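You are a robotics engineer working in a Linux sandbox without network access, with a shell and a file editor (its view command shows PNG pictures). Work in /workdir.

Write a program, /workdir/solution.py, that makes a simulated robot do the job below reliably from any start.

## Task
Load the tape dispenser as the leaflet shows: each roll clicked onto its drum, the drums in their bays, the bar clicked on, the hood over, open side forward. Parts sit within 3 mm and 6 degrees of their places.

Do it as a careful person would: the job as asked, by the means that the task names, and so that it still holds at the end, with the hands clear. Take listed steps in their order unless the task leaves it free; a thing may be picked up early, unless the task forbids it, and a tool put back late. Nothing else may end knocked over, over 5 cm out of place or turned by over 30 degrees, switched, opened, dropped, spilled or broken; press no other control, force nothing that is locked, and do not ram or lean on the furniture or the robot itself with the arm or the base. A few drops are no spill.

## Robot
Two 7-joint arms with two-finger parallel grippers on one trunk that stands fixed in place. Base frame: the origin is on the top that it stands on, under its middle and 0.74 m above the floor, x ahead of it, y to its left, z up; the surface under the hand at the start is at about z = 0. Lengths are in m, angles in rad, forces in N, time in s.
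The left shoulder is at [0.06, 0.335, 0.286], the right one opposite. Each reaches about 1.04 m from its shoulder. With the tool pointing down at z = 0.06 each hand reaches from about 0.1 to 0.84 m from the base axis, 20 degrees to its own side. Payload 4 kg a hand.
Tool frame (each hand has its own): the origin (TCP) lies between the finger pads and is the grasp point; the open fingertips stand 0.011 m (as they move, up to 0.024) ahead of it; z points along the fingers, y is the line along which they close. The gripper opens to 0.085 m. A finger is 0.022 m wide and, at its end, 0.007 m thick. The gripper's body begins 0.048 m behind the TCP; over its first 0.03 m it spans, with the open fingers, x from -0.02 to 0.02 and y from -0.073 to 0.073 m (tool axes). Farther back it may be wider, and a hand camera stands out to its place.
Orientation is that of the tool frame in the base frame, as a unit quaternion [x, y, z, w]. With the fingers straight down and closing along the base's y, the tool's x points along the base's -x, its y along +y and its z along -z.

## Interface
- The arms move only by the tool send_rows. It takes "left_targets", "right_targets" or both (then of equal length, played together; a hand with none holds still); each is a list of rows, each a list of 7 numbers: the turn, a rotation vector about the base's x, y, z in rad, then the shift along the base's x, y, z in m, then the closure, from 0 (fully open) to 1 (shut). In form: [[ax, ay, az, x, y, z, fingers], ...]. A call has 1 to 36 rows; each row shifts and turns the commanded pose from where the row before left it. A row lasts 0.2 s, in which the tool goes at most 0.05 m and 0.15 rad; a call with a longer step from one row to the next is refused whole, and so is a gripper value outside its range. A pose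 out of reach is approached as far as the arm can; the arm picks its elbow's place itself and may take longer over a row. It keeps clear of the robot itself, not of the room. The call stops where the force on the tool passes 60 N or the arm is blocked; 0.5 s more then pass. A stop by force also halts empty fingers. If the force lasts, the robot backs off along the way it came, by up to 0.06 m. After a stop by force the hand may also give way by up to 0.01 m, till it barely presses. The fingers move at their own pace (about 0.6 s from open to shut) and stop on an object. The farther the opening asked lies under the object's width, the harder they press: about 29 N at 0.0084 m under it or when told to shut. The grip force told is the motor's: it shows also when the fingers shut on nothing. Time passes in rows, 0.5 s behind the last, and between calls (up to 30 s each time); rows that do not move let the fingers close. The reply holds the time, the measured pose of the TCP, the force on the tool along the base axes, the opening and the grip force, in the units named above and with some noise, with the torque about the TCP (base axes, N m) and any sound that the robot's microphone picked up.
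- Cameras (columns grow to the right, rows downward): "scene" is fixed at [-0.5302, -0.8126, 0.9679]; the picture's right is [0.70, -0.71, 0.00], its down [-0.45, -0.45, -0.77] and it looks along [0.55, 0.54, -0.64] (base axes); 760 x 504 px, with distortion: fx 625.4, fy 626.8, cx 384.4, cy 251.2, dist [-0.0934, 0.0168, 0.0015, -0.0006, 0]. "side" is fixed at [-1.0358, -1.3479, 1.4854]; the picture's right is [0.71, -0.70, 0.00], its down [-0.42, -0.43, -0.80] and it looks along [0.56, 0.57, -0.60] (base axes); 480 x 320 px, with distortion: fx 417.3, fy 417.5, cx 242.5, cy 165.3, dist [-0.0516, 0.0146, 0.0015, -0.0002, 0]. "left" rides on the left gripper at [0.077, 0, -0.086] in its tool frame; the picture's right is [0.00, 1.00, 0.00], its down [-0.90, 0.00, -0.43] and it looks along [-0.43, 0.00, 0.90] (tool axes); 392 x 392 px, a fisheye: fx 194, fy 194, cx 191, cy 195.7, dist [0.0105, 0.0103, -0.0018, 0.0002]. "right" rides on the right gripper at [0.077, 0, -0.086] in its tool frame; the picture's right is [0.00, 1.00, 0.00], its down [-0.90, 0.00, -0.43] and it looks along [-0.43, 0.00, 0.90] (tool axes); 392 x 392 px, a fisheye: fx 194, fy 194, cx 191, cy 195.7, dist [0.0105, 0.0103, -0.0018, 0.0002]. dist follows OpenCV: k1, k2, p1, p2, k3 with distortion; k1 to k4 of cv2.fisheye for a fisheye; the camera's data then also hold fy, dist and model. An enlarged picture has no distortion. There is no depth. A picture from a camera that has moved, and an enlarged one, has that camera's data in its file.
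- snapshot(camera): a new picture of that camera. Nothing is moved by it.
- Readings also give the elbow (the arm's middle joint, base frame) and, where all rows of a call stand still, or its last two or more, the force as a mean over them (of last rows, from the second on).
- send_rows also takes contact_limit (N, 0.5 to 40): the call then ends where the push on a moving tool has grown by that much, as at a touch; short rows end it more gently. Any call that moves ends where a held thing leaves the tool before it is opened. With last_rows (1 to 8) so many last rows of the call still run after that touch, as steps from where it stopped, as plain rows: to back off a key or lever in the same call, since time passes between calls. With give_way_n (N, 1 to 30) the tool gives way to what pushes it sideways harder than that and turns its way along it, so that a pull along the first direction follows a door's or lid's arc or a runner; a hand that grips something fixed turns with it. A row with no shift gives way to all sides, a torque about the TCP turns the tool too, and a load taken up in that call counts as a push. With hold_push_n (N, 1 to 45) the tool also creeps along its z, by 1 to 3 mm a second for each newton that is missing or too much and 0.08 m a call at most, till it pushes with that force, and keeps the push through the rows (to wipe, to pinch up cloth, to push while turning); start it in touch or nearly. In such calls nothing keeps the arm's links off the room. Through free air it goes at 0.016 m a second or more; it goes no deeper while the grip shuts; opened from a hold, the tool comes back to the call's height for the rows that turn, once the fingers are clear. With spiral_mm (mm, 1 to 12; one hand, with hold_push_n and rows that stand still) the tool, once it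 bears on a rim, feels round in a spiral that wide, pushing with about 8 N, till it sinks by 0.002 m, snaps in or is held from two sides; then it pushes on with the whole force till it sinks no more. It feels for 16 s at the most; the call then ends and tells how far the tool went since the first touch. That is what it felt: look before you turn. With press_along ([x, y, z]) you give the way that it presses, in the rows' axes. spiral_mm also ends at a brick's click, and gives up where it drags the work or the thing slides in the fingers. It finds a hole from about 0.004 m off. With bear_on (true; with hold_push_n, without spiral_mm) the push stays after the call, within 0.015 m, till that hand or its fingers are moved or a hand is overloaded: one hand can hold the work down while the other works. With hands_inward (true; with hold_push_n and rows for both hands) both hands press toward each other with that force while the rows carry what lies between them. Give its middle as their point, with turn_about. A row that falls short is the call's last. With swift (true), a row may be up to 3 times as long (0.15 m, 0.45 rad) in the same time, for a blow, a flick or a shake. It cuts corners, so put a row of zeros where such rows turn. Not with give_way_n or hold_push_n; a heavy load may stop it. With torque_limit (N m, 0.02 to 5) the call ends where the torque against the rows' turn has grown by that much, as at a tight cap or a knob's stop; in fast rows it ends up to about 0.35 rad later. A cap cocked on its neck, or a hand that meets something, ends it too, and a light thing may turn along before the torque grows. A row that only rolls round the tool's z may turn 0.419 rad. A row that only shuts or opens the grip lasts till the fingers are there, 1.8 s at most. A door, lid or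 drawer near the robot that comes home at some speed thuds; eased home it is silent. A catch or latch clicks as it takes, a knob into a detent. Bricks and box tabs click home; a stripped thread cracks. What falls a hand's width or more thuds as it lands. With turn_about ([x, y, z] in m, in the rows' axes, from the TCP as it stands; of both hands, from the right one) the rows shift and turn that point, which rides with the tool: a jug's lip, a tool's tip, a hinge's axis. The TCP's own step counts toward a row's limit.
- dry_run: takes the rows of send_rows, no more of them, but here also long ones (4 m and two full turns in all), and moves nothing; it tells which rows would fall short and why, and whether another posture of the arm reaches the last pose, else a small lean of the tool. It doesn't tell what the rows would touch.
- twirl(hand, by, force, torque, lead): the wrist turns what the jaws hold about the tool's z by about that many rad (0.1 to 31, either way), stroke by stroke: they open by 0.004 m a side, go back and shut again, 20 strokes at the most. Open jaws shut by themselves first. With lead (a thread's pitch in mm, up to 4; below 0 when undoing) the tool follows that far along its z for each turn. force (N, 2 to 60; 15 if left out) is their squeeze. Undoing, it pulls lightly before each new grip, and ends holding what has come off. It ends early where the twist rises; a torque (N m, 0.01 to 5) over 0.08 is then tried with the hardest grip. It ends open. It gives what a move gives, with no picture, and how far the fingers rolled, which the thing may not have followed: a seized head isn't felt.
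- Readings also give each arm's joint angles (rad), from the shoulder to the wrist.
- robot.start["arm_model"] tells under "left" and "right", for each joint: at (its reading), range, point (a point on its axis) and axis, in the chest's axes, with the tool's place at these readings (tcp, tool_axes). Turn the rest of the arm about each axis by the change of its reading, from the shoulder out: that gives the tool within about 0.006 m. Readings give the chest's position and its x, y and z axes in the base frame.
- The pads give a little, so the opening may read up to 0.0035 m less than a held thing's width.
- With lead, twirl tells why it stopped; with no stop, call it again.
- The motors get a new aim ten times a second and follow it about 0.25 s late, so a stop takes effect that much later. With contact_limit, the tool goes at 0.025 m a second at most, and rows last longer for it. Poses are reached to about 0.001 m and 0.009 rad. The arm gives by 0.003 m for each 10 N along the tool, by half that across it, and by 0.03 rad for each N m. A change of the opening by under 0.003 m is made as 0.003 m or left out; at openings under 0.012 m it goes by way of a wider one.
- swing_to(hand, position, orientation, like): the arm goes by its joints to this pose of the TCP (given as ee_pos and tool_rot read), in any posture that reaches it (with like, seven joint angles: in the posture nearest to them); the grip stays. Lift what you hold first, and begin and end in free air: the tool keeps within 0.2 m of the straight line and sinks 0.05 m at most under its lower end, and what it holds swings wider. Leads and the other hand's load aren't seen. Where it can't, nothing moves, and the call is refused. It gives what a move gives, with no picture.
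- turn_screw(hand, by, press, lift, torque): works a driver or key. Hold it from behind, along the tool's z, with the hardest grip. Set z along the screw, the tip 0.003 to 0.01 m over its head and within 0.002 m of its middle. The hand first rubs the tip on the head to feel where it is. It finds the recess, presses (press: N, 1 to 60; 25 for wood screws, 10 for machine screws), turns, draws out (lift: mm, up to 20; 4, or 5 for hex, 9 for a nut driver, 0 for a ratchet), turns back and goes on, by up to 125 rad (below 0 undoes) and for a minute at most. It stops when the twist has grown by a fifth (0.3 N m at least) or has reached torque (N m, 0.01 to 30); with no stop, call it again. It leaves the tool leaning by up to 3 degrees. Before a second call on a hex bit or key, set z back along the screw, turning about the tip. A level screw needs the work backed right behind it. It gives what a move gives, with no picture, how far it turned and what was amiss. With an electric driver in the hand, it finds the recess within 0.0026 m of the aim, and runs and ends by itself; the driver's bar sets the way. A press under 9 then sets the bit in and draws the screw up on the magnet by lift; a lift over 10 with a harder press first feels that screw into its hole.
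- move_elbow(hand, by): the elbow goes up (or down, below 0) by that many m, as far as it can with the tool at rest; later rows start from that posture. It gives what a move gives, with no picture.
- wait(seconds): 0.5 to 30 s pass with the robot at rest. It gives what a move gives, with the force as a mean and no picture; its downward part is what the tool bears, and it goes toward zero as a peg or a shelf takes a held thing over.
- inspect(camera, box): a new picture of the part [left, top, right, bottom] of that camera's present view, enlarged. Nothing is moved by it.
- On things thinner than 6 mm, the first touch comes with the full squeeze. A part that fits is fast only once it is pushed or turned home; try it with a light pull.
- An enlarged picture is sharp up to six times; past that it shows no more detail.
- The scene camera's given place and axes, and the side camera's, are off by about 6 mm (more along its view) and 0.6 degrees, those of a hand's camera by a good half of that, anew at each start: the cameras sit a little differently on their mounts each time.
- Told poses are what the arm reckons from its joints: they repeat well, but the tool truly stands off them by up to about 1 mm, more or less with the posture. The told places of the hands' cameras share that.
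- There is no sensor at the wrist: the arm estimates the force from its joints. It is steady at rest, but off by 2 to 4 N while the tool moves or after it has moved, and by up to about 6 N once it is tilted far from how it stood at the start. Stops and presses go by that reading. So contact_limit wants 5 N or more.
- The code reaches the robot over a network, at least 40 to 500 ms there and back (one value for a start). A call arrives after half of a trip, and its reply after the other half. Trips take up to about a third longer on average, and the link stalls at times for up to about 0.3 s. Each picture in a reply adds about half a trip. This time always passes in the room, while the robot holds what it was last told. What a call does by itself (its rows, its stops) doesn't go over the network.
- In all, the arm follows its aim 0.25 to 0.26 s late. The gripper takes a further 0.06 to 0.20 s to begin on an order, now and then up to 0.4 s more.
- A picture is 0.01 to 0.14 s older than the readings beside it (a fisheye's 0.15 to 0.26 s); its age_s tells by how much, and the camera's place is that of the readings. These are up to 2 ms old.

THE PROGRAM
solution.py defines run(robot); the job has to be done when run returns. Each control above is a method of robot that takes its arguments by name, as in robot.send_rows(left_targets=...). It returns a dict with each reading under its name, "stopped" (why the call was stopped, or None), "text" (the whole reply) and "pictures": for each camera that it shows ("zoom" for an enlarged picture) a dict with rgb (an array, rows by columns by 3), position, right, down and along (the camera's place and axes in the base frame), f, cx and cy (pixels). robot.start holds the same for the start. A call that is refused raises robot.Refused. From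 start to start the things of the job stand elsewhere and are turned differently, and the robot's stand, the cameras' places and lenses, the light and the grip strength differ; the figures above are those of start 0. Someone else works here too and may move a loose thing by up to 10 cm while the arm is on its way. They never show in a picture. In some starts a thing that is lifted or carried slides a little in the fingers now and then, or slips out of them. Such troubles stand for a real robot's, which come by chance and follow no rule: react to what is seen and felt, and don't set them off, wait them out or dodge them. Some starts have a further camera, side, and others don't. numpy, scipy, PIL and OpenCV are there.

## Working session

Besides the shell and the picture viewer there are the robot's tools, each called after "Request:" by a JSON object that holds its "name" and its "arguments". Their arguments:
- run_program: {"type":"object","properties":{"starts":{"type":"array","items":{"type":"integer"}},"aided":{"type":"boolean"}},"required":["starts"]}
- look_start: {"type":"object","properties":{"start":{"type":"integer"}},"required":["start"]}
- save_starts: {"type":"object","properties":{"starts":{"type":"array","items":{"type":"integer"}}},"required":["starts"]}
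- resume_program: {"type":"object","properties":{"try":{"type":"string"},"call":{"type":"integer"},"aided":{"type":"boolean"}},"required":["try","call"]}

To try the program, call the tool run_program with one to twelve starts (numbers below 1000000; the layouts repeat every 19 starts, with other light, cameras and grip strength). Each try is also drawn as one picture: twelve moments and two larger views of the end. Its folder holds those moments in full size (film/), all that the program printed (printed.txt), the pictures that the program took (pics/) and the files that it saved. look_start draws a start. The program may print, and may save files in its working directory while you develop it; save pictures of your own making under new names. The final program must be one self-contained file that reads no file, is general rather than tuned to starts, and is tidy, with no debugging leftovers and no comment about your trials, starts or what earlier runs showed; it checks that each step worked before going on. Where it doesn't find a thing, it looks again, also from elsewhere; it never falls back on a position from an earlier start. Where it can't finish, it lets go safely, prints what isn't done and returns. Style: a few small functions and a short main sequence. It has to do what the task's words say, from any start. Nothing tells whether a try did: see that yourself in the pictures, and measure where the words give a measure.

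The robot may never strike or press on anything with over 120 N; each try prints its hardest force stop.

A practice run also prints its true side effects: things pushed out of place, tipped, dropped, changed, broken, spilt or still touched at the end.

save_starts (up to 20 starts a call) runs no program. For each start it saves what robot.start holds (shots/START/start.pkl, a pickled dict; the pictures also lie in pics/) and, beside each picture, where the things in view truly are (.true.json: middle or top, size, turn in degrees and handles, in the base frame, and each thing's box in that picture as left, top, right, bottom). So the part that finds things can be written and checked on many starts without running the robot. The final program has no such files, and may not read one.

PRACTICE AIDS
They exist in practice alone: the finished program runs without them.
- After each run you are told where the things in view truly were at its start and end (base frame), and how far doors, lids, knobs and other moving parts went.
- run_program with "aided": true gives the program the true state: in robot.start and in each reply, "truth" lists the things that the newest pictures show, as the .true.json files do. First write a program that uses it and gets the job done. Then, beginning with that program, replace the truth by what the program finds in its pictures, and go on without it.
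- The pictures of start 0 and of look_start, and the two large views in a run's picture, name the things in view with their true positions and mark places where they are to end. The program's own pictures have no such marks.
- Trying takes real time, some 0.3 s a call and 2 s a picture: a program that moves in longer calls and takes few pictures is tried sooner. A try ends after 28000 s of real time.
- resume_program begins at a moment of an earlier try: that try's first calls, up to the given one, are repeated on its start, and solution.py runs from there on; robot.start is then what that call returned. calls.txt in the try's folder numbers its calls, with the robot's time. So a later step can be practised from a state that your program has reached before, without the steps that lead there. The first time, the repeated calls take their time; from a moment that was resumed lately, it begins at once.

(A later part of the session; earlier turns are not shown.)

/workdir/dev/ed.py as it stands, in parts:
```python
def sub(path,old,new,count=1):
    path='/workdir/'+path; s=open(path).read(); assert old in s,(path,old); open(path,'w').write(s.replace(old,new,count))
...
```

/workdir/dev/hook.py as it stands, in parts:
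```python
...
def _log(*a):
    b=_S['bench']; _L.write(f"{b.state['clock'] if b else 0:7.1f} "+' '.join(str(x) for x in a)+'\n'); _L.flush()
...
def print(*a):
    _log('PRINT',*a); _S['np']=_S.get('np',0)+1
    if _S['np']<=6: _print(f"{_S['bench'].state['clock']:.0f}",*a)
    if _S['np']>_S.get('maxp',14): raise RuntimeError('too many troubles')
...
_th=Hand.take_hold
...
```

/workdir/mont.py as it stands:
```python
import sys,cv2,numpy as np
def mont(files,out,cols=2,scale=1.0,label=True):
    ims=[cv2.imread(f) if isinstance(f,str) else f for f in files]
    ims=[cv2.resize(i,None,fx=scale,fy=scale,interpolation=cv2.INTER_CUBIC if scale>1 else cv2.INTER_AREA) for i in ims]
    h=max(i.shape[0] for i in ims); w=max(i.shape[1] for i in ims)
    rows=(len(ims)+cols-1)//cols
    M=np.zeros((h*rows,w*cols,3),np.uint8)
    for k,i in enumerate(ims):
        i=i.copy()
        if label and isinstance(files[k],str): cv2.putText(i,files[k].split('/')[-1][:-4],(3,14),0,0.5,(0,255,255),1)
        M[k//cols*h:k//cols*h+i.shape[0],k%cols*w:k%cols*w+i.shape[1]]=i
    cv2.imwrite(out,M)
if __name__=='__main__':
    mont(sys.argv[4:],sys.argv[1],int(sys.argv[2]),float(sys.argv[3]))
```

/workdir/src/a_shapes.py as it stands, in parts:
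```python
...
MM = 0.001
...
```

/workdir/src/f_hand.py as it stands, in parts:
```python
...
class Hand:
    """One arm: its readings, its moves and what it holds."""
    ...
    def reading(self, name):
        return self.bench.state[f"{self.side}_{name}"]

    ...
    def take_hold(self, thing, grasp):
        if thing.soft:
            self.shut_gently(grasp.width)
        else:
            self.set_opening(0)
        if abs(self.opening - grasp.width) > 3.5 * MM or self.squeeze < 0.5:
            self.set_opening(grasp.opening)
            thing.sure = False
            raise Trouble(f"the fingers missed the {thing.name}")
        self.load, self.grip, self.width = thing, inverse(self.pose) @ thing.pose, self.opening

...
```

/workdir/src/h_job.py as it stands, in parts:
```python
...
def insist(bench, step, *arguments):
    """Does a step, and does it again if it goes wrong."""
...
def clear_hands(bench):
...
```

```bash
cd /workdir; cat src/c_vision.py src/d_search.py; cat dev/hook.py dev/res.py dev/r3.py
```

```text
# ---------------------------------------------------------------- pictures

def camera_pose(picture):
    axes = np.column_stack([picture["right"], picture["down"], picture["along"]])
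    return frame(picture["position"], Rotation.from_matrix(axes).as_rotvec())


class View:
    """A picture with its camera, and the balls of the robot that may be in the way."""

    def __init__(self, picture, camera, mounts, body):
        self.rgb, self.camera, self.mounts = picture["rgb"], camera, mounts
        self.told = camera_pose(picture)
        self.focal = np.array([picture["f"], picture.get("fy", picture["f"])])
        self.middle = np.array([picture["cx"], picture["cy"]])
        self.model, self.lens = picture.get("model"), picture.get("dist")
        self.size = np.array(self.rgb.shape[1::-1])
        self.body = body[np.linalg.norm(body[:, :3] - picture["position"], axis=1) > body[:, 3] + 0.02]
        self.cache = {}

    @property
    def pose(self):
        return self.told @ self.mounts[self.camera]

    def project(self, points):
        """Pixels of the points; far outside the picture for those that the lens doesn't take in."""
        pose = self.pose
        local = (points - pose[:3, 3]) @ pose[:3, :3]
        flat = local[..., :2] / np.maximum(local[..., 2:], 1e-6)
        square = np.sum(flat * flat, -1, keepdims=True).clip(1e-12, 9)
        if self.model == "fisheye":
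            angle = np.arctan(np.sqrt(square))
            flat = flat * angle * np.polyval([*self.lens[::-1], 1], angle * angle) / np.sqrt(square)
        elif self.model:
            k1, k2, p1, p2, k3 = self.lens
            skew = np.array([p2, p1])
            flat = flat * (np.polyval([k3, k2, k1, 1], square) + 2 * flat @ skew[:, None]) + square * skew
        return np.where(square < 3.5, flat * self.focal + self.middle, -1e4)

    def shows(self, points, margin=3):
        """Which points are in the picture and not behind the robot."""
        pixels = self.project(points)
        shown = np.all((pixels > margin) & (pixels < self.size - 1 - margin), 1)
        eye = self.pose[:3, 3]
        rays, centres = points[shown] - eye, self.body[:, :3] - eye
        along = unit(rays) @ centres.T
        gap = self.body[:, 3] ** 2 - np.sum(centres * centres, 1) + along ** 2
        front = along - np.sqrt(gap.clip(0)) < np.linalg.norm(rays, axis=1, keepdims=True)
        shown[shown] = ~np.any((gap > 0) & (along > 0) & front, 1)
        return shown

    def edge_field(self, blur):
        """The structure tensor of the picture, with the level of its grain."""
        if blur not in self.cache:
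            self.cache[blur] = edge_tensor(self.rgb.astype(np.float32), blur)
        return self.cache[blur]


def edge_tensor(image, blur):
    """For each pixel the edge's energy and its direction, as cosine and sine of twice the angle."""
    image = cv2.GaussianBlur(image, (0, 0), blur)
    across, down = cv2.Sobel(image, -1, 1, 0), cv2.Sobel(image, -1, 0, 1)
    xx, yy, xy = (cv2.transform(product, np.ones((1, 3), np.float32))
                  for product in (across * across, down * down, across * down))
    return np.dstack([xx + yy, xx - yy, 2 * xy]), float(np.median((xx + yy)[::3, ::3])) + 1e-6


def sample(image, pixels):
    pixels = pixels.astype(np.float32)
    return cv2.remap(image, pixels[..., 0], pixels[..., 1], cv2.INTER_LINEAR)


def doubled(normals):
    return np.stack([normals[..., 0] ** 2 - normals[..., 1] ** 2, 2 * normals[..., 0] * normals[..., 1]], -1)


# ---------------------------------------------------------------- fitting a model to close views

class Outline:
    """The edges of a model in one view, and how they move there with the model's parameters."""

    def __init__(self, view, edges, place, values):
        self.view = view
        points = place(values, edges[:, 0])
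        self.pixels = view.project(points)
        along = unit(view.project(place(values, edges[:, 0] + 0.1 * MM * edges[:, 1])) - self.pixels)
        self.normals = along[:, ::-1] * (1, -1)
        self.rates = np.stack([(view.project(place(values + nudge, edges[:, 0])) - self.pixels) / 1e-5
                               for nudge in 1e-5 * np.eye(len(values))], -1).clip(-1e5, 1e5)
        self.scale = view.focal[0] / np.linalg.norm(points.mean(0) - view.pose[:3, 3])

    def support(self, steps, slack):
        """How well the picture's edges bear out each of many steps of the parameters."""
        tensor, grain = self.view.edge_field(1.2)
        field = cv2.GaussianBlur(tensor[..., 1:] / (tensor[..., :1] + 8 * grain), (0, 0),
                                 max(0.8, slack * self.scale))
        some = slice(None, None, 1 + len(self.pixels) // 250)
        pixels = self.pixels[some] + np.moveaxis(self.rates[some] @ steps.T, -1, 0)
        return np.sum(sample(field, pixels) * doubled(self.normals[some]), (1, 2)) * some.step

    def match(self, reach):
        """Offset (m) of the nearest like edge across each sample, and the trust in it."""
        tensor, grain = self.view.edge_field(1.0)
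        span = max(2.0, round(reach * self.scale))
        offsets = np.arange(-span, span + 0.1, 0.5)
        line = sample(tensor, self.pixels[:, None] + offsets[:, None] * self.normals[:, None])
        response = np.sum(line[..., 1:] * doubled(self.normals)[:, None], -1)
        before, here, after = response[:, :-2], response[:, 1:-1], response[:, 2:]
        trust = (here / (line[:, 1:-1, 0] + 6 * grain) * (here >= before) * (here > after)).clip(0)
        merit = trust * np.exp(-0.7 * (offsets[1:-1] / span) ** 2) * here.clip(1e-9) ** 0.15
        best = np.arange(len(merit)), merit.argmax(1)
        vertex = (before - after)[best] / (before - 2 * here + after)[best].clip(None, -1e-9)
        return (offsets[1:-1][best[1]] + 0.25 * vertex.clip(-1, 1)) / self.scale, trust[best]


def fit(views, edges_in, place, spread):
    """The parameters that lay a model's edges on those of the pictures, and the share that fits.

    place(values, points) puts model points into the room; spread tells how far each value
    may be from zero. A random search that narrows is followed by robust least squares.
    """
    def outlines(values):
        return [Outline(view, edges, place, values) for view, edges in shown if len(edges) > 5]

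    values, cover = np.zeros(len(spread)), np.diag(spread ** 2)
    shown = [(view, edges_in(values, view)) for view in views]
    for slack in (2.0, 1.5, 1.1, 0.8, 0.6, 0.4):
        if not (lines := outlines(values)):
            return values, 0.0
        steps = np.vstack([0 * values, RANDOM.multivariate_normal(0 * values, cover, 1200)])
        merit = sum(line.support(steps, slack * MM) for line in lines)
        merit *= np.exp(-0.02 * np.mean(((values + steps) / spread) ** 2, 1))
        best = steps[np.argsort(-merit)[:24]]
        cover = 1.5 * np.cov(best.T) + 0.08 * cover
        values = values + best[0]
    shown = [(view, edges_in(values, view)) for view in views]
    for reach in (2.0, 1.5, 1.0, 1.0, 0.8):
        if not (lines := outlines(values)):
            return values, 0.0
        rates = np.vstack([np.einsum("ni,nij->nj", k.normals, k.rates) / k.scale for k in lines])
        offset, trust = np.hstack([line.match(reach * MM) for line in lines])
        pixel = np.hstack([np.full(len(k.pixels), max(1 / k.scale, 0.3 * MM)) for k in lines])
        step = 0 * values
        for _ in range(5):
            weight = trust ** 2 / (pixel ** 2 * reach + (offset - rates @ step) ** 2) / 8
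            step = np.linalg.solve(rates.T @ (rates * weight[:, None]) + np.diag(spread ** -2.0),
                                   rates.T @ (weight * offset) - values / spread ** 2)
        values = values + step
    return values, float(np.mean((trust > 0.4) & (np.abs(offset - rates @ step) < 0.25 * MM + 0.7 * pixel)))


# ---------------------------------------------------------------- searching the table

CELL = 4 * MM
TABLE_AREA = np.array([[-0.3, -1.1], [1.25, 1.1]])
# Red over green, green over blue and brightness, as logarithms against the table: mean, then spread.
COLOURS = {"teal": ((-0.22, -0.03, -0.45), (0.09, 0.07, 0.45)), "wood": ((0.19, 0.29, 0), (0.07, 0.09, 0.3)),
           "yellow": ((0.2, 0.85, -0.15), (0.12, 0.3, 0.4)), "red": ((0.75, 0.13, -0.4), (0.3, 0.16, 0.45)),
           "blue": ((-0.2, -0.38, -0.3), (0.2, 0.14, 0.4)), "cream": ((0, 0.03, 0.36), (0.06, 0.06, 0.18)),
           "steel": ((-0.02, -0.02, 0.4), (0.06, 0.06, 0.3)), "black": ((0, 0, -1.0), (0.08, 0.08, 0.4))}


def table_tint(view):
    """The picture as logarithms against the colour of the table."""
    spots = np.array(lattice(np.arange(0, 0.7, 0.015), np.arange(-0.6, 0.6, 0.015), 0))
    spots = spots[view.shows(spots)]
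    image = np.log(view.rgb.astype(np.float32) + 8)
    seen = sample(image, view.project(spots)[None])[0] if len(spots) > 60 else image[::4, ::4].reshape(-1, 3)
    greys = seen[np.ptp(seen, axis=1) <= np.median(np.ptp(seen, axis=1)) + 0.05]
    return image - np.median(greys, 0)


class TopView:
    """Maps of edges and colours at any height over the table, merged from several views."""

    def __init__(self, views, area, screens):
        self.views, self.screens, self.corner = views, screens, area[0]
        self.tints = [table_tint(view) for view in views]
        self.coarse = np.ceil((area[1] - area[0]) / (4 * CELL)).astype(int)
        self.layers = {}

    def layer(self, level):
        if level not in self.layers:
            xs, ys = (self.corner[k] + (4 * np.arange(self.coarse[k]) + 1.5) * CELL for k in (0, 1))
            points = np.array(lattice(xs, ys, level * CELL))
            total, weights = 0, 0.05
            for view, tint in zip(self.views, self.tints):
                eye = view.pose[:3, 3]
                shown = view.shows(points)
                for solids, pose in self.screens:
                    shown &= ~hidden(solids, carry(inverse(pose), points), carry(inverse(pose), eye))
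                rays = eye - points
                blur = np.linalg.norm(rays, axis=1) / view.focal[0] / unit(rays)[:, 2].clip(0.05) ** 0.5
                weight = shown / (1 + (blur / CELL) ** 4) * (1 if view.camera in SIDES else 0.25)
                weight = self.refined(cv2.erode(weight.reshape(self.coarse), None))
                image = sample(tint, self.refined(view.project(points)))
                total = total + weight[..., None] * self.features(image)
                weights = weights + weight
            self.layers[level] = np.ascontiguousarray(np.moveaxis(total / weights[..., None], -1, 0))
        return self.layers[level]

    def refined(self, coarse):
        return cv2.resize(coarse.reshape(*self.coarse, -1).astype(np.float32), None, fx=4, fy=4)

    @staticmethod
    def features(image):
        tensor, _ = edge_tensor(image, 0.6)
        edges = cv2.GaussianBlur(tensor[..., 1:] / (tensor[..., :1] + 0.08), (0, 0), 0.7)
        mix = np.array([[1, -1, 0], [0, 1, -1], [1 / 3] * 3])
        likes = [cv2.transform(image, np.c_[mix, -np.array(mean)] / np.array(spread)[:, None])
                 for mean, spread in COLOURS.values()]
        return cv2.merge([edges] + [cv2.exp(cv2.transform(k * k, np.full((1, 3), -0.5))) for k in likes])

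    def gathered(self, points, channel, weights):
        """For every place on the table, the weighted sum of a map at these offsets from it."""
        total = np.zeros(4 * self.coarse, np.float32)
        for (i, j, level), weight in zip(np.round(points / CELL).astype(int), weights):
            rows, columns = (np.s_[max(0, -k):max(0, n - max(0, k))] for k, n in zip((i, j), total.shape))
            source = self.layer(level)[channel][max(0, i):, max(0, j):]
            target = total[rows, columns]
            target += np.float32(weight) * source[:target.shape[0], :target.shape[1]]
        return total

    def scores(self, shape, pose):
        edges = shape.visible(carry(inverse(pose), 5 * Z + 0.01 * X))
        edges = edges[np.abs(edges[:, 1] @ pose[2, :3]) < 0.5]
        edges = edges[np.linspace(0, len(edges) - 1, 70).astype(int)]
        places, normals = carry(pose, edges[:, 0]), unit(edges[:, 1] @ pose[:2, :3].T) * (1, -1)
        outline = sum(self.gathered(places, k, doubled(normals)[:, k] / len(edges)) for k in (0, 1))
        tones = [self.gathered(carry(pose, points), 2 + list(COLOURS).index(colour), [1 / len(points)] * len(points))
                 for colour, points in shape.paint.items()]
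        return outline.clip(0) * np.prod(tones, 0) ** (1 / len(tones))

    def candidates(self, shape, rests, count=6):
        """The likeliest poses of a shape, with their scores."""
        step = min(0.3, 1.6 * CELL / np.linalg.norm(shape.skin[:, :2], axis=1).max())
        poses = [spin(yaw) @ rest for rest, turn in rests
                 for yaw in np.linspace(0, turn, int(turn / step) + 1, endpoint=False)]
        best, which = np.zeros(4 * self.coarse, np.float32), np.zeros(4 * self.coarse, int)
        for k, pose in enumerate(poses):
            score = self.scores(shape, pose)
            which[score > best] = k
            best = np.maximum(best, score)
        peaks = np.argwhere((best == cv2.dilate(best, np.ones((15, 15)))) & (best > 0.004))
        peaks = sorted(map(tuple, peaks), key=lambda peak: -best[peak])[:count]
        return [(float(best[p]), frame([*self.corner + np.array(p) * CELL, 0]) @ poses[which[p]]) for p in peaks]



# ======== development hook ========
import time as _t, pickle as _pk, traceback as _tb, os as _os
_L=open('log.txt','w'); _S=dict(n=0,truth={},bench=None)
np.set_printoptions(suppress=True,linewidth=200,precision=2)
def _log(*a):
    b=_S['bench']; _L.write(f"{b.state['clock'] if b else 0:7.1f} "+' '.join(str(x) for x in a)+'\n'); _L.flush()
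_print=print
def print(*a):
    _log('PRINT',*a); _S['np']=_S.get('np',0)+1
    if _S['np']<=6: _print(f"{_S['bench'].state['clock']:.0f}",*a)
    if _S['np']>_S.get('maxp',14): raise RuntimeError('too many troubles')
_call=Bench.call
def _c(self,name,**k):
    _S['bench']=self
    with open('state.pkl','ab') as f:
        if not _S.get('dumped'):
            _S['dumped']=1; st=dict(self.robot.start); st['pictures']={c:{**p,'rgb':p['rgb'].shape} for c,p in st['pictures'].items()}; _pk.dump(st,f)
        _pk.dump(dict(clock=self.state['clock'],things={n:(t.pose,t.sure) for n,t in self.things.items()},mounts=dict(self.mounts),floor=self.floor,
            hands=[(h.asked,h.load and h.load.name,h.grip,h.width) for h in self.hands]),f)
    try: r=_call(self,name,**k)
    except Refusal as e: _log('REFUSED',name,k.get('hand'),np.round(k.get('like',[]),2),str(e)[:100]); raise
    for t in r.get('truth') or []: _S['truth'][t['name']]=t
    ex=[l for l in r['text'].split('\n') if l and not l.startswith(('clock','left_','right_','chest','left joints allow','right joints allow','left joints','right joints','stopped in','heard'))] if name in('send_rows','swing_to') else []
    if r.get('stopped') or r.get('heard') or ex: _log('   !',name,(r.get('stopped') or '')[:90],r.get('heard') or '',' | '.join(ex)[:200])
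    return r
Bench.call=_c
_TN={'12 mm roll':'narrow','24 mm roll':'medium','36 mm roll':'wide'}
def _truth(thing):
    key=_TN.get(thing.name,thing.name.replace('loaded ',''))
    for n,t in _S['truth'].items():
        if key in n: return t
_mp=match_pose
def match_pose(bench,thing,views,guess,spread,pivot=None,shape=None):
    t0=_t.process_time(); pose,share=_mp(bench,thing,views,guess,spread,pivot,shape); _S['n']+=1; t=_truth(thing); e=''
    if t: e=f"err {(carry(pose,thing.middle)-t['centre'])*1000} tilt {np.degrees(np.arccos(np.clip(pose[2,2],-1,1))):.1f}/{t['tilt']} yaw {np.degrees(np.arctan2(pose[1,0],pose[0,0])):.1f}/{t['yaw']}"
    _log(f"  fit#{_S['n']} {thing.name}{'*' if shape else ''} {views[-1].camera[0]}{len(views)} share {share:.2f} d {(carry(pose,thing.middle)-carry(guess,thing.middle))*1000} {np.degrees(apart(pose,guess)[1]):.1f}deg",e,f'{_t.process_time()-t0:.1f}s')
    v=views[-1]; sh=shape or thing.shape; ed=sh.visible(carry(inverse(pose),v.pose[:3,3])); p=carry(pose,ed[:,0]); p=p[v.shows(p)]; p=p[bench.unhidden(thing,p,v.pose[:3,3])]
    im=cv2.resize(v.rgb[:,:,::-1],None,fx=1.5,fy=1.5,interpolation=cv2.INTER_CUBIC)
    for u in v.project(p): cv2.circle(im,tuple(np.round(((u+.5)*1.5-.5)*16).astype(int)),11,(0,255,0),-1,cv2.LINE_AA,4)
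    cv2.imwrite(f"f{_S['n']:03}.jpg",im)
    with open('fits.pkl','ab') as f:
        _pk.dump(dict(n=_S['n'],name=thing.name,guess=guess,spread=spread,pivot=pivot,pose=pose,share=share,rival=shape is not None,truth=t,things={k:x.pose for k,x in bench.things.items()},mounts=dict(bench.mounts),
          views=[{k:(cv2.imencode('.png',x)[1] if k=='rgb' else x) for k,x in vars(w).items() if k not in('cache','mounts')} for w in views]),f)
    return pose,share
def _wrap(name,show=lambda *a,**k:'',after=lambda r,*a,**k:''):
    f=globals()[name]
    def g(*a,**k):
        _log(name,show(*a,**k)); t0=_t.process_time(); r=f(*a,**k); x=after(r,*a,**k)
        if x: _log(' ->',name,x)
        return r
    globals()[name]=g
def _tilt(p): return f'{np.degrees(np.arccos(np.clip(-p[2,2],-1,1))):.0f}deg'
_wrap('locate_load',lambda b,h:f'{h.opening*1000:.1f} {h.squeeze}')
_wrap('travel',lambda h,g,**k:f"{h.side} {g} {h.chain.forward(g)[0][0,:3,3]} {_tilt(h.chain.forward(g)[0][0])}",lambda r,h,g,**k:f'dq {h.joints-g}' if np.abs(h.joints-g).max()>0.25 else '')
_wrap('pick',lambda b,t,g:t.name); _wrap('hand_over',lambda b,h,g:h.side); _wrap('find',lambda b,t:t.name)
_wrap('put',lambda b,h,g,*a:f'{h.load.name} {h.side}'); _wrap('set_down',lambda b,h:h.side)
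_wrap('press',lambda b,d,*a:d.name,lambda r,*a:f'click {r}'); _wrap('calibrate',lambda b,h:h.side,lambda r,b,h:f"{b.mounts[h.side][:3,3]*1000} {turn_between(np.eye(4),b.mounts[h.side])/DEG}")
_wrap('sink',lambda h,t,s:f'off {(h.pose-t)[:3,3]*1000} {turn_between(t,h.pose)/DEG}',lambda r,h,t,s:f"{r} off {(h.pose-t)[:3,3]*1000} {turn_between(t,h.pose)/DEG} F {h.reading('ft_force')}")
_wrap('study',lambda b,t,s:f'{t.name} {t.centre}',lambda r,*a:str(r))
_off=offsets
def offsets(t,g):
    r=_off(t,g); _log(f'  offsets {t.name} {r[0]*1000:.1f} {r[1]*1000:.1f} {r[2]/DEG:.1f}'); return r
_th=Hand.take_hold
def _t2(self,t,g):
    _log('  hold off',carry(inverse(t.pose@g.tool),self.pose[:3,3])*1000,self.joints)
    try: _th(self,t,g)
    finally: _log('  width',self.opening*1000,self.reading('finger_force'))
Hand.take_hold=_t2
_cand=TopView.candidates
def _c2(self,*a,**k):
    t0=_t.process_time(); r=_cand(self,*a,**k); _log('  cands',[(round(s,3),*p[:2,3].round(2).tolist()) for s,p in r[:4]],f'{_t.process_time()-t0:.1f}s'); return r
TopView.candidates=_c2
_run=run
def run(robot):
    for t in robot.start.get('truth') or []: _S['truth'][t['name']]=t
    try: _run(robot)
    except Exception as e: _log(_tb.format_exc()); _print('EXC',repr(e))
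    _log('END cpu',_t.process_time())
"""res.py RUN CLOCK BODYFILE: builds solution.py that goes on from the first call of RUN ending at or after CLOCK"""
import sys,pickle,base64,glob,os,numpy as np
run,clock,body=sys.argv[1],float(sys.argv[2]),sys.argv[3]
d=glob.glob(f'/workdir/runs/{run}*')[0]
def stream(p):
    out=[]
    with open(p,'rb') as f:
        while True:
            try: out.append(pickle.load(f))
            except EOFError: return out
calls=[l.split() for l in open(d+'/calls.txt')]
n,t=next((int(c[0]),float(c[1])) for c in calls if float(c[1])>=clock-0.051)
if os.path.exists(d+'/state.pkl'):
    S=stream(d+'/state.pkl'); start=S[0]; st=next((s for s in S[1:] if s['clock']>=t-0.12),S[-1])
    later=[s for s in S[1:] if s['clock']<t-0.12]
    if later: st['hands']=[(a[0],*b[1:]) for a,b in zip(later[-1]['hands'],st['hands'])]
else:
    start=pickle.load(open('/workdir/shots/0/start.pkl','rb')); start['pictures']={c:{**p,'rgb':p['rgb'].shape} for c,p in start['pictures'].items()}
    F=stream(d+'/fits.pkl')[57]
    st=dict(things={k:(p,p is not None) for k,p in F['things'].items()},mounts=F['mounts'],floor=0.125,hands=[(0.03,None,None,0),(0.0303,None,None,0)])
src=''.join(open(f).read() for f in sorted(glob.glob('/workdir/src/*.py')))+open('/workdir/dev/hook.py').read()
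src+=f"""
import base64
_start,_st=_pk.loads(base64.b64decode({base64.b64encode(pickle.dumps((start,st)))!r}))
{open(body).read()}
def _run(robot):
    now=dict(robot.start)
    for p in _start['pictures'].values(): p['rgb']=np.zeros(p['rgb'],np.uint8)
    robot.start=_start; b=Bench(robot); b.state.update(now); b.floor=_st['floor']; b.mounts.update(_st['mounts']); _S['bench']=b
    for n,(p,s) in _st['things'].items(): b.things[n].pose,b.things[n].sure=p,s
    for h,(a,l,g,w) in zip(b.hands,_st['hands']): h.asked,h.load,h.grip,h.width=a,l and b.things[l],g,w
    body(b)
"""
open('/workdir/solution.py','w').write(src); print(os.path.basename(d),'call',n,'at',t)
def body(b):
    for c in ('red','blue'): insist(b,fill_bay,c)
    insist(b,fit_bar); insist(b,fit_hood); clear_hands(b)
```

```bash
cd /workdir; grep -n "width\|PRINT\|hold off" runs/020_start0/log.txt | cut -c1-170 | head -40
```

```text
9:  324.4   hold off [-0.42  0.26  1.68] [ 1.24  0.95 -0.04  1.28  0.04  0.92  0.54]
10:  333.4   width 8.4 2.8
40:  398.6   hold off [ 0.08 -0.2  -0.13] [ 0.04  0.47 -0.02  2.21  0.05  0.45  1.74]
41:  400.0   width 10.1 29.2
53:  430.8   hold off [ 0.25  0.42 -0.28] [ 0.17  0.26 -0.1   1.67 -0.72  1.57  0.67]
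54:  432.2   width 20.7 28.8
81:  490.0   hold off [0.02 0.05 0.61] [ 1.35  0.85  0.02  1.49 -0.02  0.79  2.35]
82:  493.2   width 8.4 2.9
110:  552.8   hold off [-0.06  0.89 -0.24] [ 0.35  0.43 -0.02  2.23  0.04  0.49  1.44]
111:  554.1   width 10.1 29.2
119:  578.1   hold off [-0.17  0.34  0.1 ] [ 0.45  0.63 -0.05  1.08 -0.75  1.55  0.36]
120:  581.1   width 52.400000000000006 0.0
121:  581.1 PRINT the fingers missed the loaded blue drum; trying again
131:  609.6   hold off [ 0.25  0.48 -0.39] [-0.13  0.49 -0.11  2.21 -1.14  1.54  1.11]
132:  612.6   width 52.400000000000006 0.0
133:  612.6 PRINT the fingers missed the loaded blue drum; trying again
141:  636.7   hold off [-0.85 -0.26 -0.27] [-0.65  0.84 -0.05  2.24 -0.77  1.43  1.51]
142:  639.5   width 52.400000000000006 0.0
143:  639.5 PRINT the fingers missed the loaded blue drum; trying again
151:  661.1   hold off [ 0.2  -0.39  0.3 ] [-0.6   0.54 -0.07  2.08 -1.    1.66  1.14]
152:  664.3   width 52.400000000000006 0.0
153:  664.3 PRINT the fingers missed the loaded blue drum; trying again
163:  688.3   hold off [ 0.32 -0.47 -0.27] [-0.1   0.9  -0.09  1.88 -1.13  1.49  1.17]
164:  691.3   width 52.400000000000006 0.0
165:  691.3 PRINT the fingers missed the loaded blue drum; trying again
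173:  713.5   hold off [-0.13 -0.44 -0.21] [-0.1   0.9  -0.09  1.87 -1.13  1.49  1.17]
174:  716.5   width 52.400000000000006 0.1
175:  716.5 PRINT the fingers missed the loaded blue drum; trying again
183:  739.5   hold off [-0.37 -0.01 -0.1 ] [-0.12  0.48 -0.1   2.2  -1.13  1.54  1.1 ]
184:  742.2   width 52.400000000000006 0.1
185:  742.2 PRINT the fingers missed the loaded blue drum; trying again
193:  767.1   hold off [ 0.11 -0.25 -0.76] [-0.15  0.64 -0.09  1.86 -1.39  1.43  0.94]
194:  769.8   width 52.400000000000006 0.1
195:  769.8 PRINT the fingers missed the loaded blue drum; trying again
203:  793.2   hold off [-0.58 -0.86 -0.27] [-0.65  0.83 -0.06  2.24 -0.76  1.42  1.49]
204:  796.4   width 52.400000000000006 0.1
205:  796.4 PRINT the fingers missed the loaded blue drum; trying again
213:  818.6   hold off [0.94 0.02 0.03] [-0.34  0.36 -0.07  1.54 -0.77  1.48  0.54]
214:  821.9   width 52.400000000000006 0.0
215:  821.9 PRINT the fingers missed the loaded blue drum; trying again
```

```bash
cd /workdir; cat dev/ed.py; python3 - <<'E'
exec(open('/workdir/dev/ed.py').read())
sub(F,"if abs(self.opening - grasp.width) > 3.5 * MM or self.squeeze < 0.5:","if not -6.5 * MM < self.opening - grasp.width < 3.5 * MM or self.squeeze < 0.5:")
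sub(K,"""    try: _th(self,t,g)
    finally: _log('  width',self.opening*1000,self.reading('finger_force'))
Hand.take_hold=_t2""","""    _th(self,t,g)
Hand.take_hold=_t2
_so=Hand.set_opening
def _s2(self,o):
    a=(self.opening,self.squeeze); _so(self,o)
    if self.squeeze>0.5 or a[1]>0.5: _log(f'  width {self.side} {a[0]*1000:.1f}/{a[1]} -> {self.opening*1000:.1f}/{self.squeeze}')
Hand.set_opening=_s2""")
E
sed -n 105,121p runs/020_start0/log.txt | cut -c1-170; head -3 runs/020_start0/calls.txt
cat > dev/r3.py <<'E'
def body(b):
    for c in ('blue',): insist(b,fill_bay,c)
    insist(b,fit_bar); insist(b,fit_hood); clear_hands(b)
E
python3 dev/res.py 020 556 dev/r3.py
```

```text
def sub(path,old,new,count=1):
    path='/workdir/'+path; s=open(path).read(); assert old in s,(path,old); open(path,'w').write(s.replace(old,new,count))
def between(path,a,b,new):
    path='/workdir/'+path; s=open(path).read(); i=s.index(a); j=s.index(b,i+1) if b else len(s); open(path,'w').write(s[:i]+new+s[j:])
A,B,C,D,E,F,G,H='src/a_shapes.py src/b_arm.py src/c_vision.py src/d_search.py src/e_things.py src/f_hand.py src/g_look.py src/h_job.py'.split(); K='dev/hook.py'
  540.9   offsets loaded blue drum 281.0 -35.2 89.8
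  540.9 pick loaded blue drum
  544.6 travel left [ 0.37  0.16 -0.    2.03  0.01  0.96  1.48] [0.36 0.22 0.21] 0deg
  547.1   fit#35 loaded blue drum l1 share 0.89 d [ 0.53  0.64 -0.81] 0.2deg err [0.37 1.22 0.47] tilt 0.3/0 yaw 29.3/-105.0 0.1s
  549.5   fit#36 loaded blue drum l1 share 0.83 d [-0.19  0.19  0.09] 0.1deg err [0.18 1.41 0.56] tilt 0.4/0 yaw 29.3/-105.0 0.1s
  552.8   hold off [-0.06  0.89 -0.24] [ 0.35  0.43 -0.02  2.23  0.04  0.49  1.44]
  554.1   width 10.1 29.2
  558.2 hand_over left
  558.2 travel left [ 0.16 -0.34 -0.01  2.25 -0.66  0.63  0.94] [0.38 0.16 0.36] 45deg
  567.1 locate_load 10.1 28.5
  567.1   fit#37 loaded blue drum l1 share 0.76 d [-0.2  -0.1   1.04] 0.2deg err [0.56 0.98 0.6 ] tilt 45.0/45 yaw 85.0/-40.0 0.1s
  568.8 travel right [ 0.37  0.66  0.    0.82 -0.8   1.81  0.29] [0.46 0.06 0.43] 46deg
  573.1   fit#38 loaded blue drum r1 share 0.77 d [-0.37 -1.83 -0.8 ] 0.2deg err [ 0.19 -0.85 -0.1 ] tilt 45.2/45 yaw 85.1/-40.0 0.1s
  575.1   fit#39 loaded blue drum r1 share 0.84 d [ 0.12 -1.48 -0.87] 0.5deg err [ 0.68 -0.61 -0.27] tilt 45.4/45 yaw 85.1/-40.0 0.1s
  578.1   hold off [-0.17  0.34  0.1 ] [ 0.45  0.63 -0.05  1.08 -0.75  1.55  0.36]
  581.1   width 52.400000000000006 0.0
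  581.1 PRINT the fingers missed the loaded blue drum; trying again
1 2.1 s send_rows
2 3.0 s send_rows
3 5.4 s swing_to
020_start0 call 290 at 558.2
```

Request:
{"name": "resume_program", "arguments": {"try": "020_start0", "call": 290, "aided": true}}

```text
start 0: the program ran to its end; ended at 758 s after 112 calls; force stops 0; side effects: none; picture: runs/021_start0/film.png
truly, at the start (base frame, m): bench tape dispenser middle [0.244, -0.004, 0.042], turned 168.0 degrees; yellow drum middle [0.416, 0.412, 0.023], turned -105.0 degrees; red drum middle [0.389, 0.314, 0.029], turned -105.0 degrees; blue drum middle [0.362, 0.216, 0.035], turned -105.0 degrees; clear dust hood middle [0.394, -0.314, 0.068], turned -96.0 degrees; narrow tape roll middle [0.22, 0.457, 0.006], turned -78.0 degrees; medium tape roll middle [0.194, 0.219, 0.012], turned 33.0 degrees; wide tape roll middle [0.167, -0.235, 0.018], turned -107.0 degrees; tape rest bar middle [0.168, -0.464, 0.006], turned -44.0 degrees; leaflet middle [0.603, 0.048, 0.133], turned -93.0 degrees; loading board middle [0.389, 0.314, 0.007], turned -105.0 degrees
truly, at the end (base frame, m): bench tape dispenser middle [0.244, -0.004, 0.042], turned 168.0 degrees; yellow drum middle [0.299, -0.033, 0.07], turned -103.0 degrees; red drum middle [0.253, -0.023, 0.07], turned -103.0 degrees; blue drum middle [0.194, -0.01, 0.07], turned 77.0 degrees; clear dust hood middle [0.239, -0.02, 0.082], turned 168.0 degrees; narrow tape roll middle [0.299, -0.033, 0.07], turned -103.0 degrees; medium tape roll middle [0.253, -0.023, 0.07], turned -103.0 degrees; wide tape roll middle [0.194, -0.01, 0.07], turned 77.0 degrees; tape rest bar middle [0.259, 0.064, 0.058], turned 168.0 degrees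; loading board middle [0.389, 0.314, 0.007], turned -105.0 degrees; leaflet middle [0.603, 0.048, 0.133], turned -93.0 degrees
```

View /workdir/runs/021_start0/film.png

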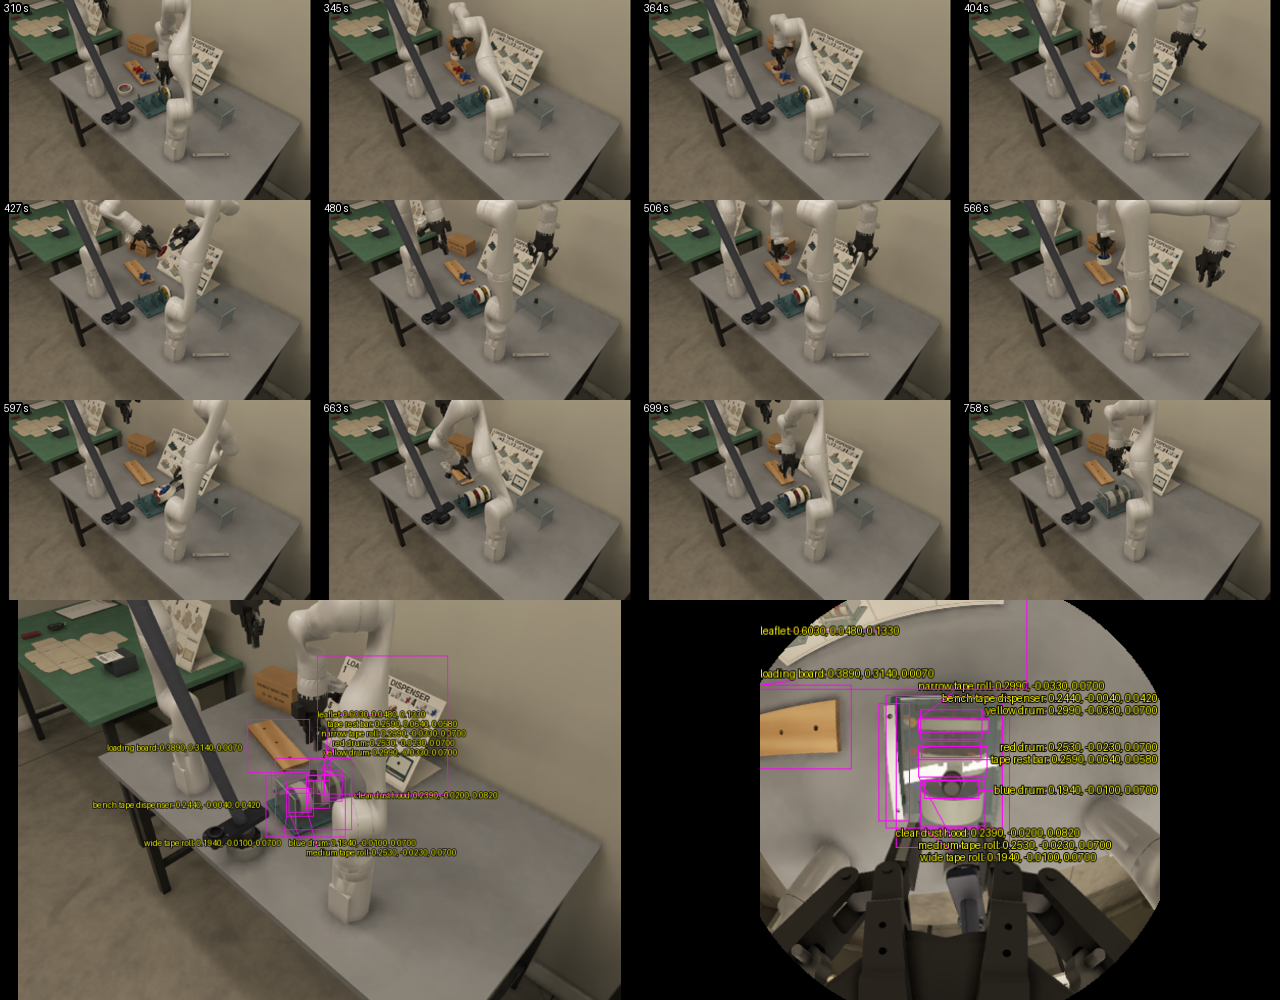

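```bash
cd /workdir; cut -c1-190 runs/021_start0/log.txt
```

```text
  558.2 hand_over left
  558.2 travel left [ 1.14  0.41 -0.    1.19 -0.05  1.38  0.26] [ 0.27 -0.16  0.36] 10deg
  570.8 locate_load 10.1 29.1
  570.8   fit#1 loaded blue drum l1 share 0.78 d [-0.61 -0.32  0.03] 0.4deg err [1.01 1.02 0.49] tilt 9.9/10 yaw 54.4/-80.0 0.1s
  572.7 travel right [-0.94  0.47  0.    2.13 -0.65  1.84  1.28] [ 0.27 -0.31  0.34] 80deg
  577.4   fit#2 loaded blue drum r1 share 0.76 d [-1.59 -0.39 -0.3 ] 0.3deg err [-0.55 -0.46 -0.11] tilt 10.1/10 yaw 55.1/-80.0 0.1s
  579.4   fit#3 loaded blue drum r1 share 0.84 d [-1.18 -0.78 -0.39] 0.3deg err [-0.14 -0.86 -0.3 ] tilt 10.2/10 yaw 54.8/-80.0 0.1s
  582.6   hold off [-0.09  0.64 -0.69] [-0.81  0.43 -0.07  2.34 -0.81  1.64  1.31]
  584.5   width right 52.1/0.0 -> 31.1/29.1
  585.8   width left 10.1/28.6 -> 30.8/0.1
  587.8 put loaded blue drum right
  587.8 travel right [ 1.18  0.24 -0.    1.82  0.01  1.16  0.17] [ 0.2  -0.01  0.24] 5deg
  602.7 locate_load 31.1 29.1
  602.7   fit#4 loaded blue drum r1 share 0.59 d [ 0.3  -1.19  0.59] 1.8deg err [ 0.33 -0.46  0.83] tilt 90.9/89 yaw 77.4/73.0 0.1s
  602.7   fit#5 loaded blue drum r1 share 0.62 d [ 0.2  -1.39  0.31] 5.4deg err [ 0.23 -0.66  0.56] tilt 90.3/89 yaw 78.4/73.0 0.1s
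  602.7   fit#6 dispenser r1 share 0.69 d [-0.29  0.03 -0.33] 0.2deg err [ 0.13 -0.32  1.02] tilt 0.1/0 yaw 167.8/168.0 0.1s
  602.7   fit#7 dispenser r1 share 0.69 d [-0.29  0.03 -0.41] 0.2deg err [ 0.13 -0.32  0.95] tilt 0.1/0 yaw 167.8/168.0 0.1s
  606.8 sink off [ 0.13 -0.03 85.04] [ 0.21  0.1  -0.14]
  614.6  -> sink True off [-0.17 -0.03 -3.06] [-0.24 -0.26 -0.12] F [1.7, -0.5, 0.2]
  614.6 locate_load 31.1 29.1
  614.6   fit#8 loaded blue drum r1 share 0.51 d [ 0.28 -0.04  0.51] 0.5deg err [ 0.18 -0.04  1.52] tilt 90.7/88 yaw 76.8/69.0 0.1s
  614.6   fit#9 loaded blue drum r1 share 0.46 d [  0.37  -3.8  -12.37] 1.9deg err [  0.28  -3.8  -11.37] tilt 90.9/88 yaw 75.5/69.0 0.1s
  614.6   fit#10 dispenser r1 share 0.62 d [0.24 0.09 0.06] 0.1deg err [ 0.36 -0.22  1.08] tilt 0.2/0 yaw 167.8/168.0 0.1s
  614.6   fit#11 dispenser r1 share 0.61 d [0.24 0.1  0.06] 0.1deg err [ 0.37 -0.22  1.09] tilt 0.2/0 yaw 167.8/168.0 0.1s
  618.6 sink off [-0.77 -0.13 24.72] [-0.09 -0.48  0.22]
  621.4    ! send_rows stopped in row 10 (right hand): the force on the tool changed by as much as was asked; the  
  622.7  -> sink True off [-0.17 -0.33  1.42] [-0.25 -0.46  0.22] F [1.4, -4.4, 5.2]
  624.3   width right 31.1/28.9 -> 48.4/0.0
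  627.6   fit#12 loaded blue drum r1 share 0.85 d [ 0.5  -0.76 -0.8 ] 1.4deg err [ 0.56 -0.39  0.28] tilt 90.2/90 yaw 76.8/77.0 0.1s
  627.6   offsets loaded blue drum 0.9 -0.8 0.8
  627.6   offsets bar 535.6 -53.4 31.8
  627.6 pick bar
  629.6 travel right [-0.85  0.36 -0.    2.16  0.03  1.15  0.06] [ 0.17 -0.47  0.16] 30deg
  637.5   fit#13 bar r1 share 0.88 d [-0.03 -0.43  0.22] 0.2deg err [-0.55  0.15 -0.34] tilt 0.6/0 yaw 135.9/-44.0 0.1s
  640.1   fit#14 bar r1 share 0.92 d [-0.12 -0.27  0.23] 0.4deg err [-0.67 -0.12 -0.1 ] tilt 0.8/0 yaw 136.0/-44.0 0.0s
  643.0   hold off [ 0.22 -0.4   0.2 ] [-0.83  0.71  0.02  2.24  0.03  0.72  0.06]
  644.4   width right 36.4/0.2 -> 16.0/29.1
  648.4 put bar right
  648.4 travel right [ 1.47  0.51 -0.    1.83  0.63  0.98  1.05] [0.25 0.07 0.17] 30deg
  659.3 locate_load 16.0 28.9
  659.3   fit#15 bar r1 share 0.83 d [-0.06  0.45  1.2 ] 0.9deg err [-0.07  1.34  1.46] tilt 0.6/1 yaw -11.8/168.0 0.0s
  659.3   fit#16 dispenser r1 share 0.63 d [-0.46  0.61  0.56] 0.1deg err [-0.1   0.38  1.64] tilt 0.2/0 yaw 167.7/168.0 0.1s
  659.3   fit#17 dispenser r1 share 0.64 d [-0.47  0.69  0.79] 0.1deg err [-0.1   0.47  1.87] tilt 0.2/0 yaw 167.7/168.0 0.1s
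  663.2 sink off [ 0.16 -0.34 65.19] [ 0.12 -0.49  0.07]
  669.4  -> sink True off [-0.04  0.06 -2.31] [ 0.13  0.32 -0.09] F [1.2, -2.0, -1.7]
  669.4 locate_load 16.0 28.4
  669.4   fit#18 bar r1 share 0.83 d [ 0.11  0.18 -0.3 ] 0.1deg err [0.71 1.12 0.79] tilt 0.4/0 yaw -12.4/168.0 0.1s
  669.4   fit#19 dispenser r1 share 0.67 d [-0.15 -0.03 -0.44] 0.2deg err [-0.25  0.35  1.2 ] tilt 0.2/0 yaw 167.8/168.0 0.1s
  669.4   fit#20 dispenser r1 share 0.67 d [-0.13 -0.05 -0.55] 0.2deg err [-0.23  0.33  1.08] tilt 0.2/0 yaw 167.8/168.0 0.1s
  671.4 sink off [ 0.15 -0.03 17.74] [-0.15 -0.27 -0.09]
  674.2    ! send_rows stopped in row 8 (right hand): the force on the tool changed by as much as was asked; the   
  674.2  -> sink True off [0.35 0.07 1.34] [0.13 0.07 0.33] F [1.2, -2.1, 1.3]
  675.8   width right 16.0/28.5 -> 31.9/0.1
  679.1   fit#21 bar r1 share 0.95 d [-0.01  0.16  0.84] 1.5deg err [-0.38  0.96  0.81] tilt 1.2/0 yaw -11.9/168.0 0.1s
  679.1   offsets bar 0.2 0.8 1.5
  679.1 press bar
  681.2 travel right [ 1.1   0.4   0.    1.65 -0.    1.1   0.26] [0.26 0.06 0.22] 0deg
  685.8   fit#22 dispenser r1 share 0.52 d [ 0.56 -0.45  0.06] 0.4deg err [ 0.32 -0.1   1.26] tilt 0.2/0 yaw 167.5/168.0 0.1s
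  685.8   fit#23 dispenser r1 share 0.54 d [ 0.58 -0.75  0.22] 0.6deg err [ 0.33 -0.4   1.42] tilt 0.5/0 yaw 167.2/168.0 0.1s
  687.6 sink off [-0.25 -0.27 41.91] [ 0.08 -0.25 -0.17]
  692.0  -> sink True off [0.35 0.23 1.41] [ 0.1  -0.09  0.15] F [0.6, -2.0, 5.9]
  693.7    ! send_rows  snap 
  696.4  -> press click True
  696.4   offsets hood 331.1 -16.0 96.0
  696.4 pick hood
  699.1 travel right [0.05 0.1  0.   1.87 0.01 1.16 1.4 ] [ 0.39 -0.31  0.27] 0deg
  704.5   fit#24 hood r1 share 0.57 d [ 0.15 -1.58 -0.15] 0.2deg err [ 0.81 -0.65 -1.42] tilt 0.3/0 yaw -96.5/-96.0 0.1s
  704.5   fit#25 hood r1 share 0.56 d [ 0.15 -1.58 -0.15] 0.2deg err [ 0.81 -0.66 -1.41] tilt 0.3/0 yaw -96.5/-96.0 0.1s
  704.5   fit#26 hood r1 share 0.57 d [ 0.14 -1.58 -0.15] 0.2deg err [ 0.81 -0.65 -1.42] tilt 0.3/0 yaw -96.5/-96.0 0.1s
  707.2   fit#27 hood r1 share 0.58 d [0.19 0.26 0.61] 0.3deg err [ 1.   -0.39 -0.8 ] tilt 0.4/0 yaw -96.3/-96.0 0.1s
  707.2   fit#28 hood r1 share 0.57 d [0.22 0.23 0.57] 0.4deg err [ 1.03 -0.42 -0.84] tilt 0.5/0 yaw -96.3/-96.0 0.1s
  707.2   fit#29 hood r1 share 0.52 d [0.6  0.17 0.71] 1.3deg err [ 1.41 -0.48 -0.71] tilt 1.5/0 yaw -96.2/-96.0 0.1s
  710.5   hold off [ 0.22  0.68 -0.34] [ 0.03  0.3  -0.01  2.11  0.01  0.72  1.41]
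  711.8   width right 40.3/0.2 -> 19.6/28.4
  715.7 put hood right
  715.7 travel right [ 1.04  0.16  0.    1.79 -0.    1.2  -1.24] [ 0.24 -0.02  0.28] 0deg
  728.0 locate_load 19.6 28.7
  728.0   fit#30 hood r1 share 0.53 d [-0.43 -0.89  0.23] 0.3deg err [0.1  0.12 0.14] tilt 0.6/1 yaw 167.3/167.0 0.1s
  728.0   fit#31 hood r1 share 0.53 d [-0.43 -0.89  0.23] 0.3deg err [0.1  0.12 0.14] tilt 0.6/1 yaw 167.3/167.0 0.1s
  728.0   fit#32 dispenser r1 share 0.46 d [-0.42  0.1  -0.97] 0.5deg err [-0.11  0.    0.28] tilt 0.3/0 yaw 167.8/168.0 0.1s
  728.0   fit#33 dispenser r1 share 0.47 d [-0.5   0.06 -1.84] 0.4deg err [-0.18 -0.04 -0.58] tilt 0.3/0 yaw 167.8/168.0 0.1s
  732.1 sink off [-0.14 -0.12 43.03] [-0.1  -0.19  0.06]
  736.5  -> sink True off [-0.14 -0.22  0.03] [-0.21 -0.07 -0.05] F [1.2, -0.8, -1.8]
  736.5 locate_load 19.6 28.7
  736.5   fit#34 hood r1 share 0.58 d [0.11 0.05 0.17] 0.1deg err [-0.48 -0.29 -0.1 ] tilt 0.1/0 yaw 167.8/168.0 0.1s
  736.5   fit#35 hood r1 share 0.58 d [0.11 0.05 0.17] 0.1deg err [-0.48 -0.28 -0.1 ] tilt 0.1/0 yaw 167.8/168.0 0.1s
  736.5   fit#36 dispenser r1 share 0.49 d [-0.06 -0.02 -0.38] 0.2deg err [-0.17 -0.01 -0.1 ] tilt 0.5/0 yaw 167.8/168.0 0.1s
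  736.5   fit#37 dispenser r1 share 0.47 d [-0.11 -0.02 -0.71] 0.2deg err [-0.21 -0.02 -0.43] tilt 0.4/0 yaw 167.8/168.0 0.1s
  740.8 sink off [-0.56 -0.31 64.42] [-0.04  0.45 -0.  ]
  746.9  -> sink True off [-0.16 -0.21  0.22] [ 0.12 -0.26  0.11] F [2.0, -1.1, -1.9]
  746.9 locate_load 19.6 28.7
  746.9   fit#38 hood r1 share 0.62 d [ 0.1  -0.06 -0.19] 0.2deg err [-0.45 -0.04 -0.69] tilt 0.7/1 yaw 167.8/168.0 0.1s
  746.9   fit#39 hood r1 share 0.41 d [ 6.02 -2.8  -2.34] 9.5deg err [ 5.47 -2.78 -2.84] tilt 9.8/1 yaw 167.7/168.0 0.1s
  746.9   fit#40 dispenser r1 share 0.41 d [ 0.65 -0.29  1.5 ] 0.9deg err [ 0.48 -0.31  1.41] tilt 1.1/0 yaw 167.9/168.0 0.1s
  746.9   fit#41 dispenser r1 share 0.41 d [ 0.73 -0.17  2.19] 0.8deg err [ 0.56 -0.19  2.09] tilt 1.1/0 yaw 167.8/168.0 0.1s
  751.0 sink off [ 0.37  0.18 12.75] [-0.1   0.18  0.26]
  753.0  -> sink True off [ 0.17 -0.12 -0.65] [-0.1   0.18 -0.2 ] F [1.9, -0.3, 0.7]
  754.3   width right 19.6/28.9 -> 36.1/0.1
  757.8   fit#42 hood r1 share 0.44 d [2.14 0.01 0.66] 3.8deg err [ 3.49 -0.13  1.42] tilt 4.8/0 yaw 167.9/168.0 0.1s
  757.8   fit#43 hood r1 share 0.35 d [ 7.07 11.58  4.08] 15.8deg err [ 8.42 11.45  4.84] tilt 16.4/0 yaw 165.2/168.0 0.1s
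  757.8   fit#44 hood r1 share 0.37 d [ 7.04 11.67  3.91] 15.9deg err [ 8.39 11.53  4.68] tilt 16.5/0 yaw 165.2/168.0 0.1s
  757.8   fit#45 hood r1 share 0.33 d [ 6.59 11.74  1.63] 16.0deg err [ 7.94 11.6   2.39] tilt 16.7/0 yaw 165.8/168.0 0.1s
  757.8   offsets hood 2.1 0.7 3.8
  757.8 END cpu 19.044726406
```

```bash
cd /workdir; python3 mont.py view/m.png 3 0.75 runs/021_start0/f024.jpg runs/021_start0/f030.jpg runs/021_start0/f032.jpg runs/021_start0/f038.jpg runs/021_start0/f040.jpg runs/021_start0/f042.jpg; python3 -c "
from PIL import Image; print(Image.open('/workdir/view/m.png').size)"
```

```text
(1323, 882)
```

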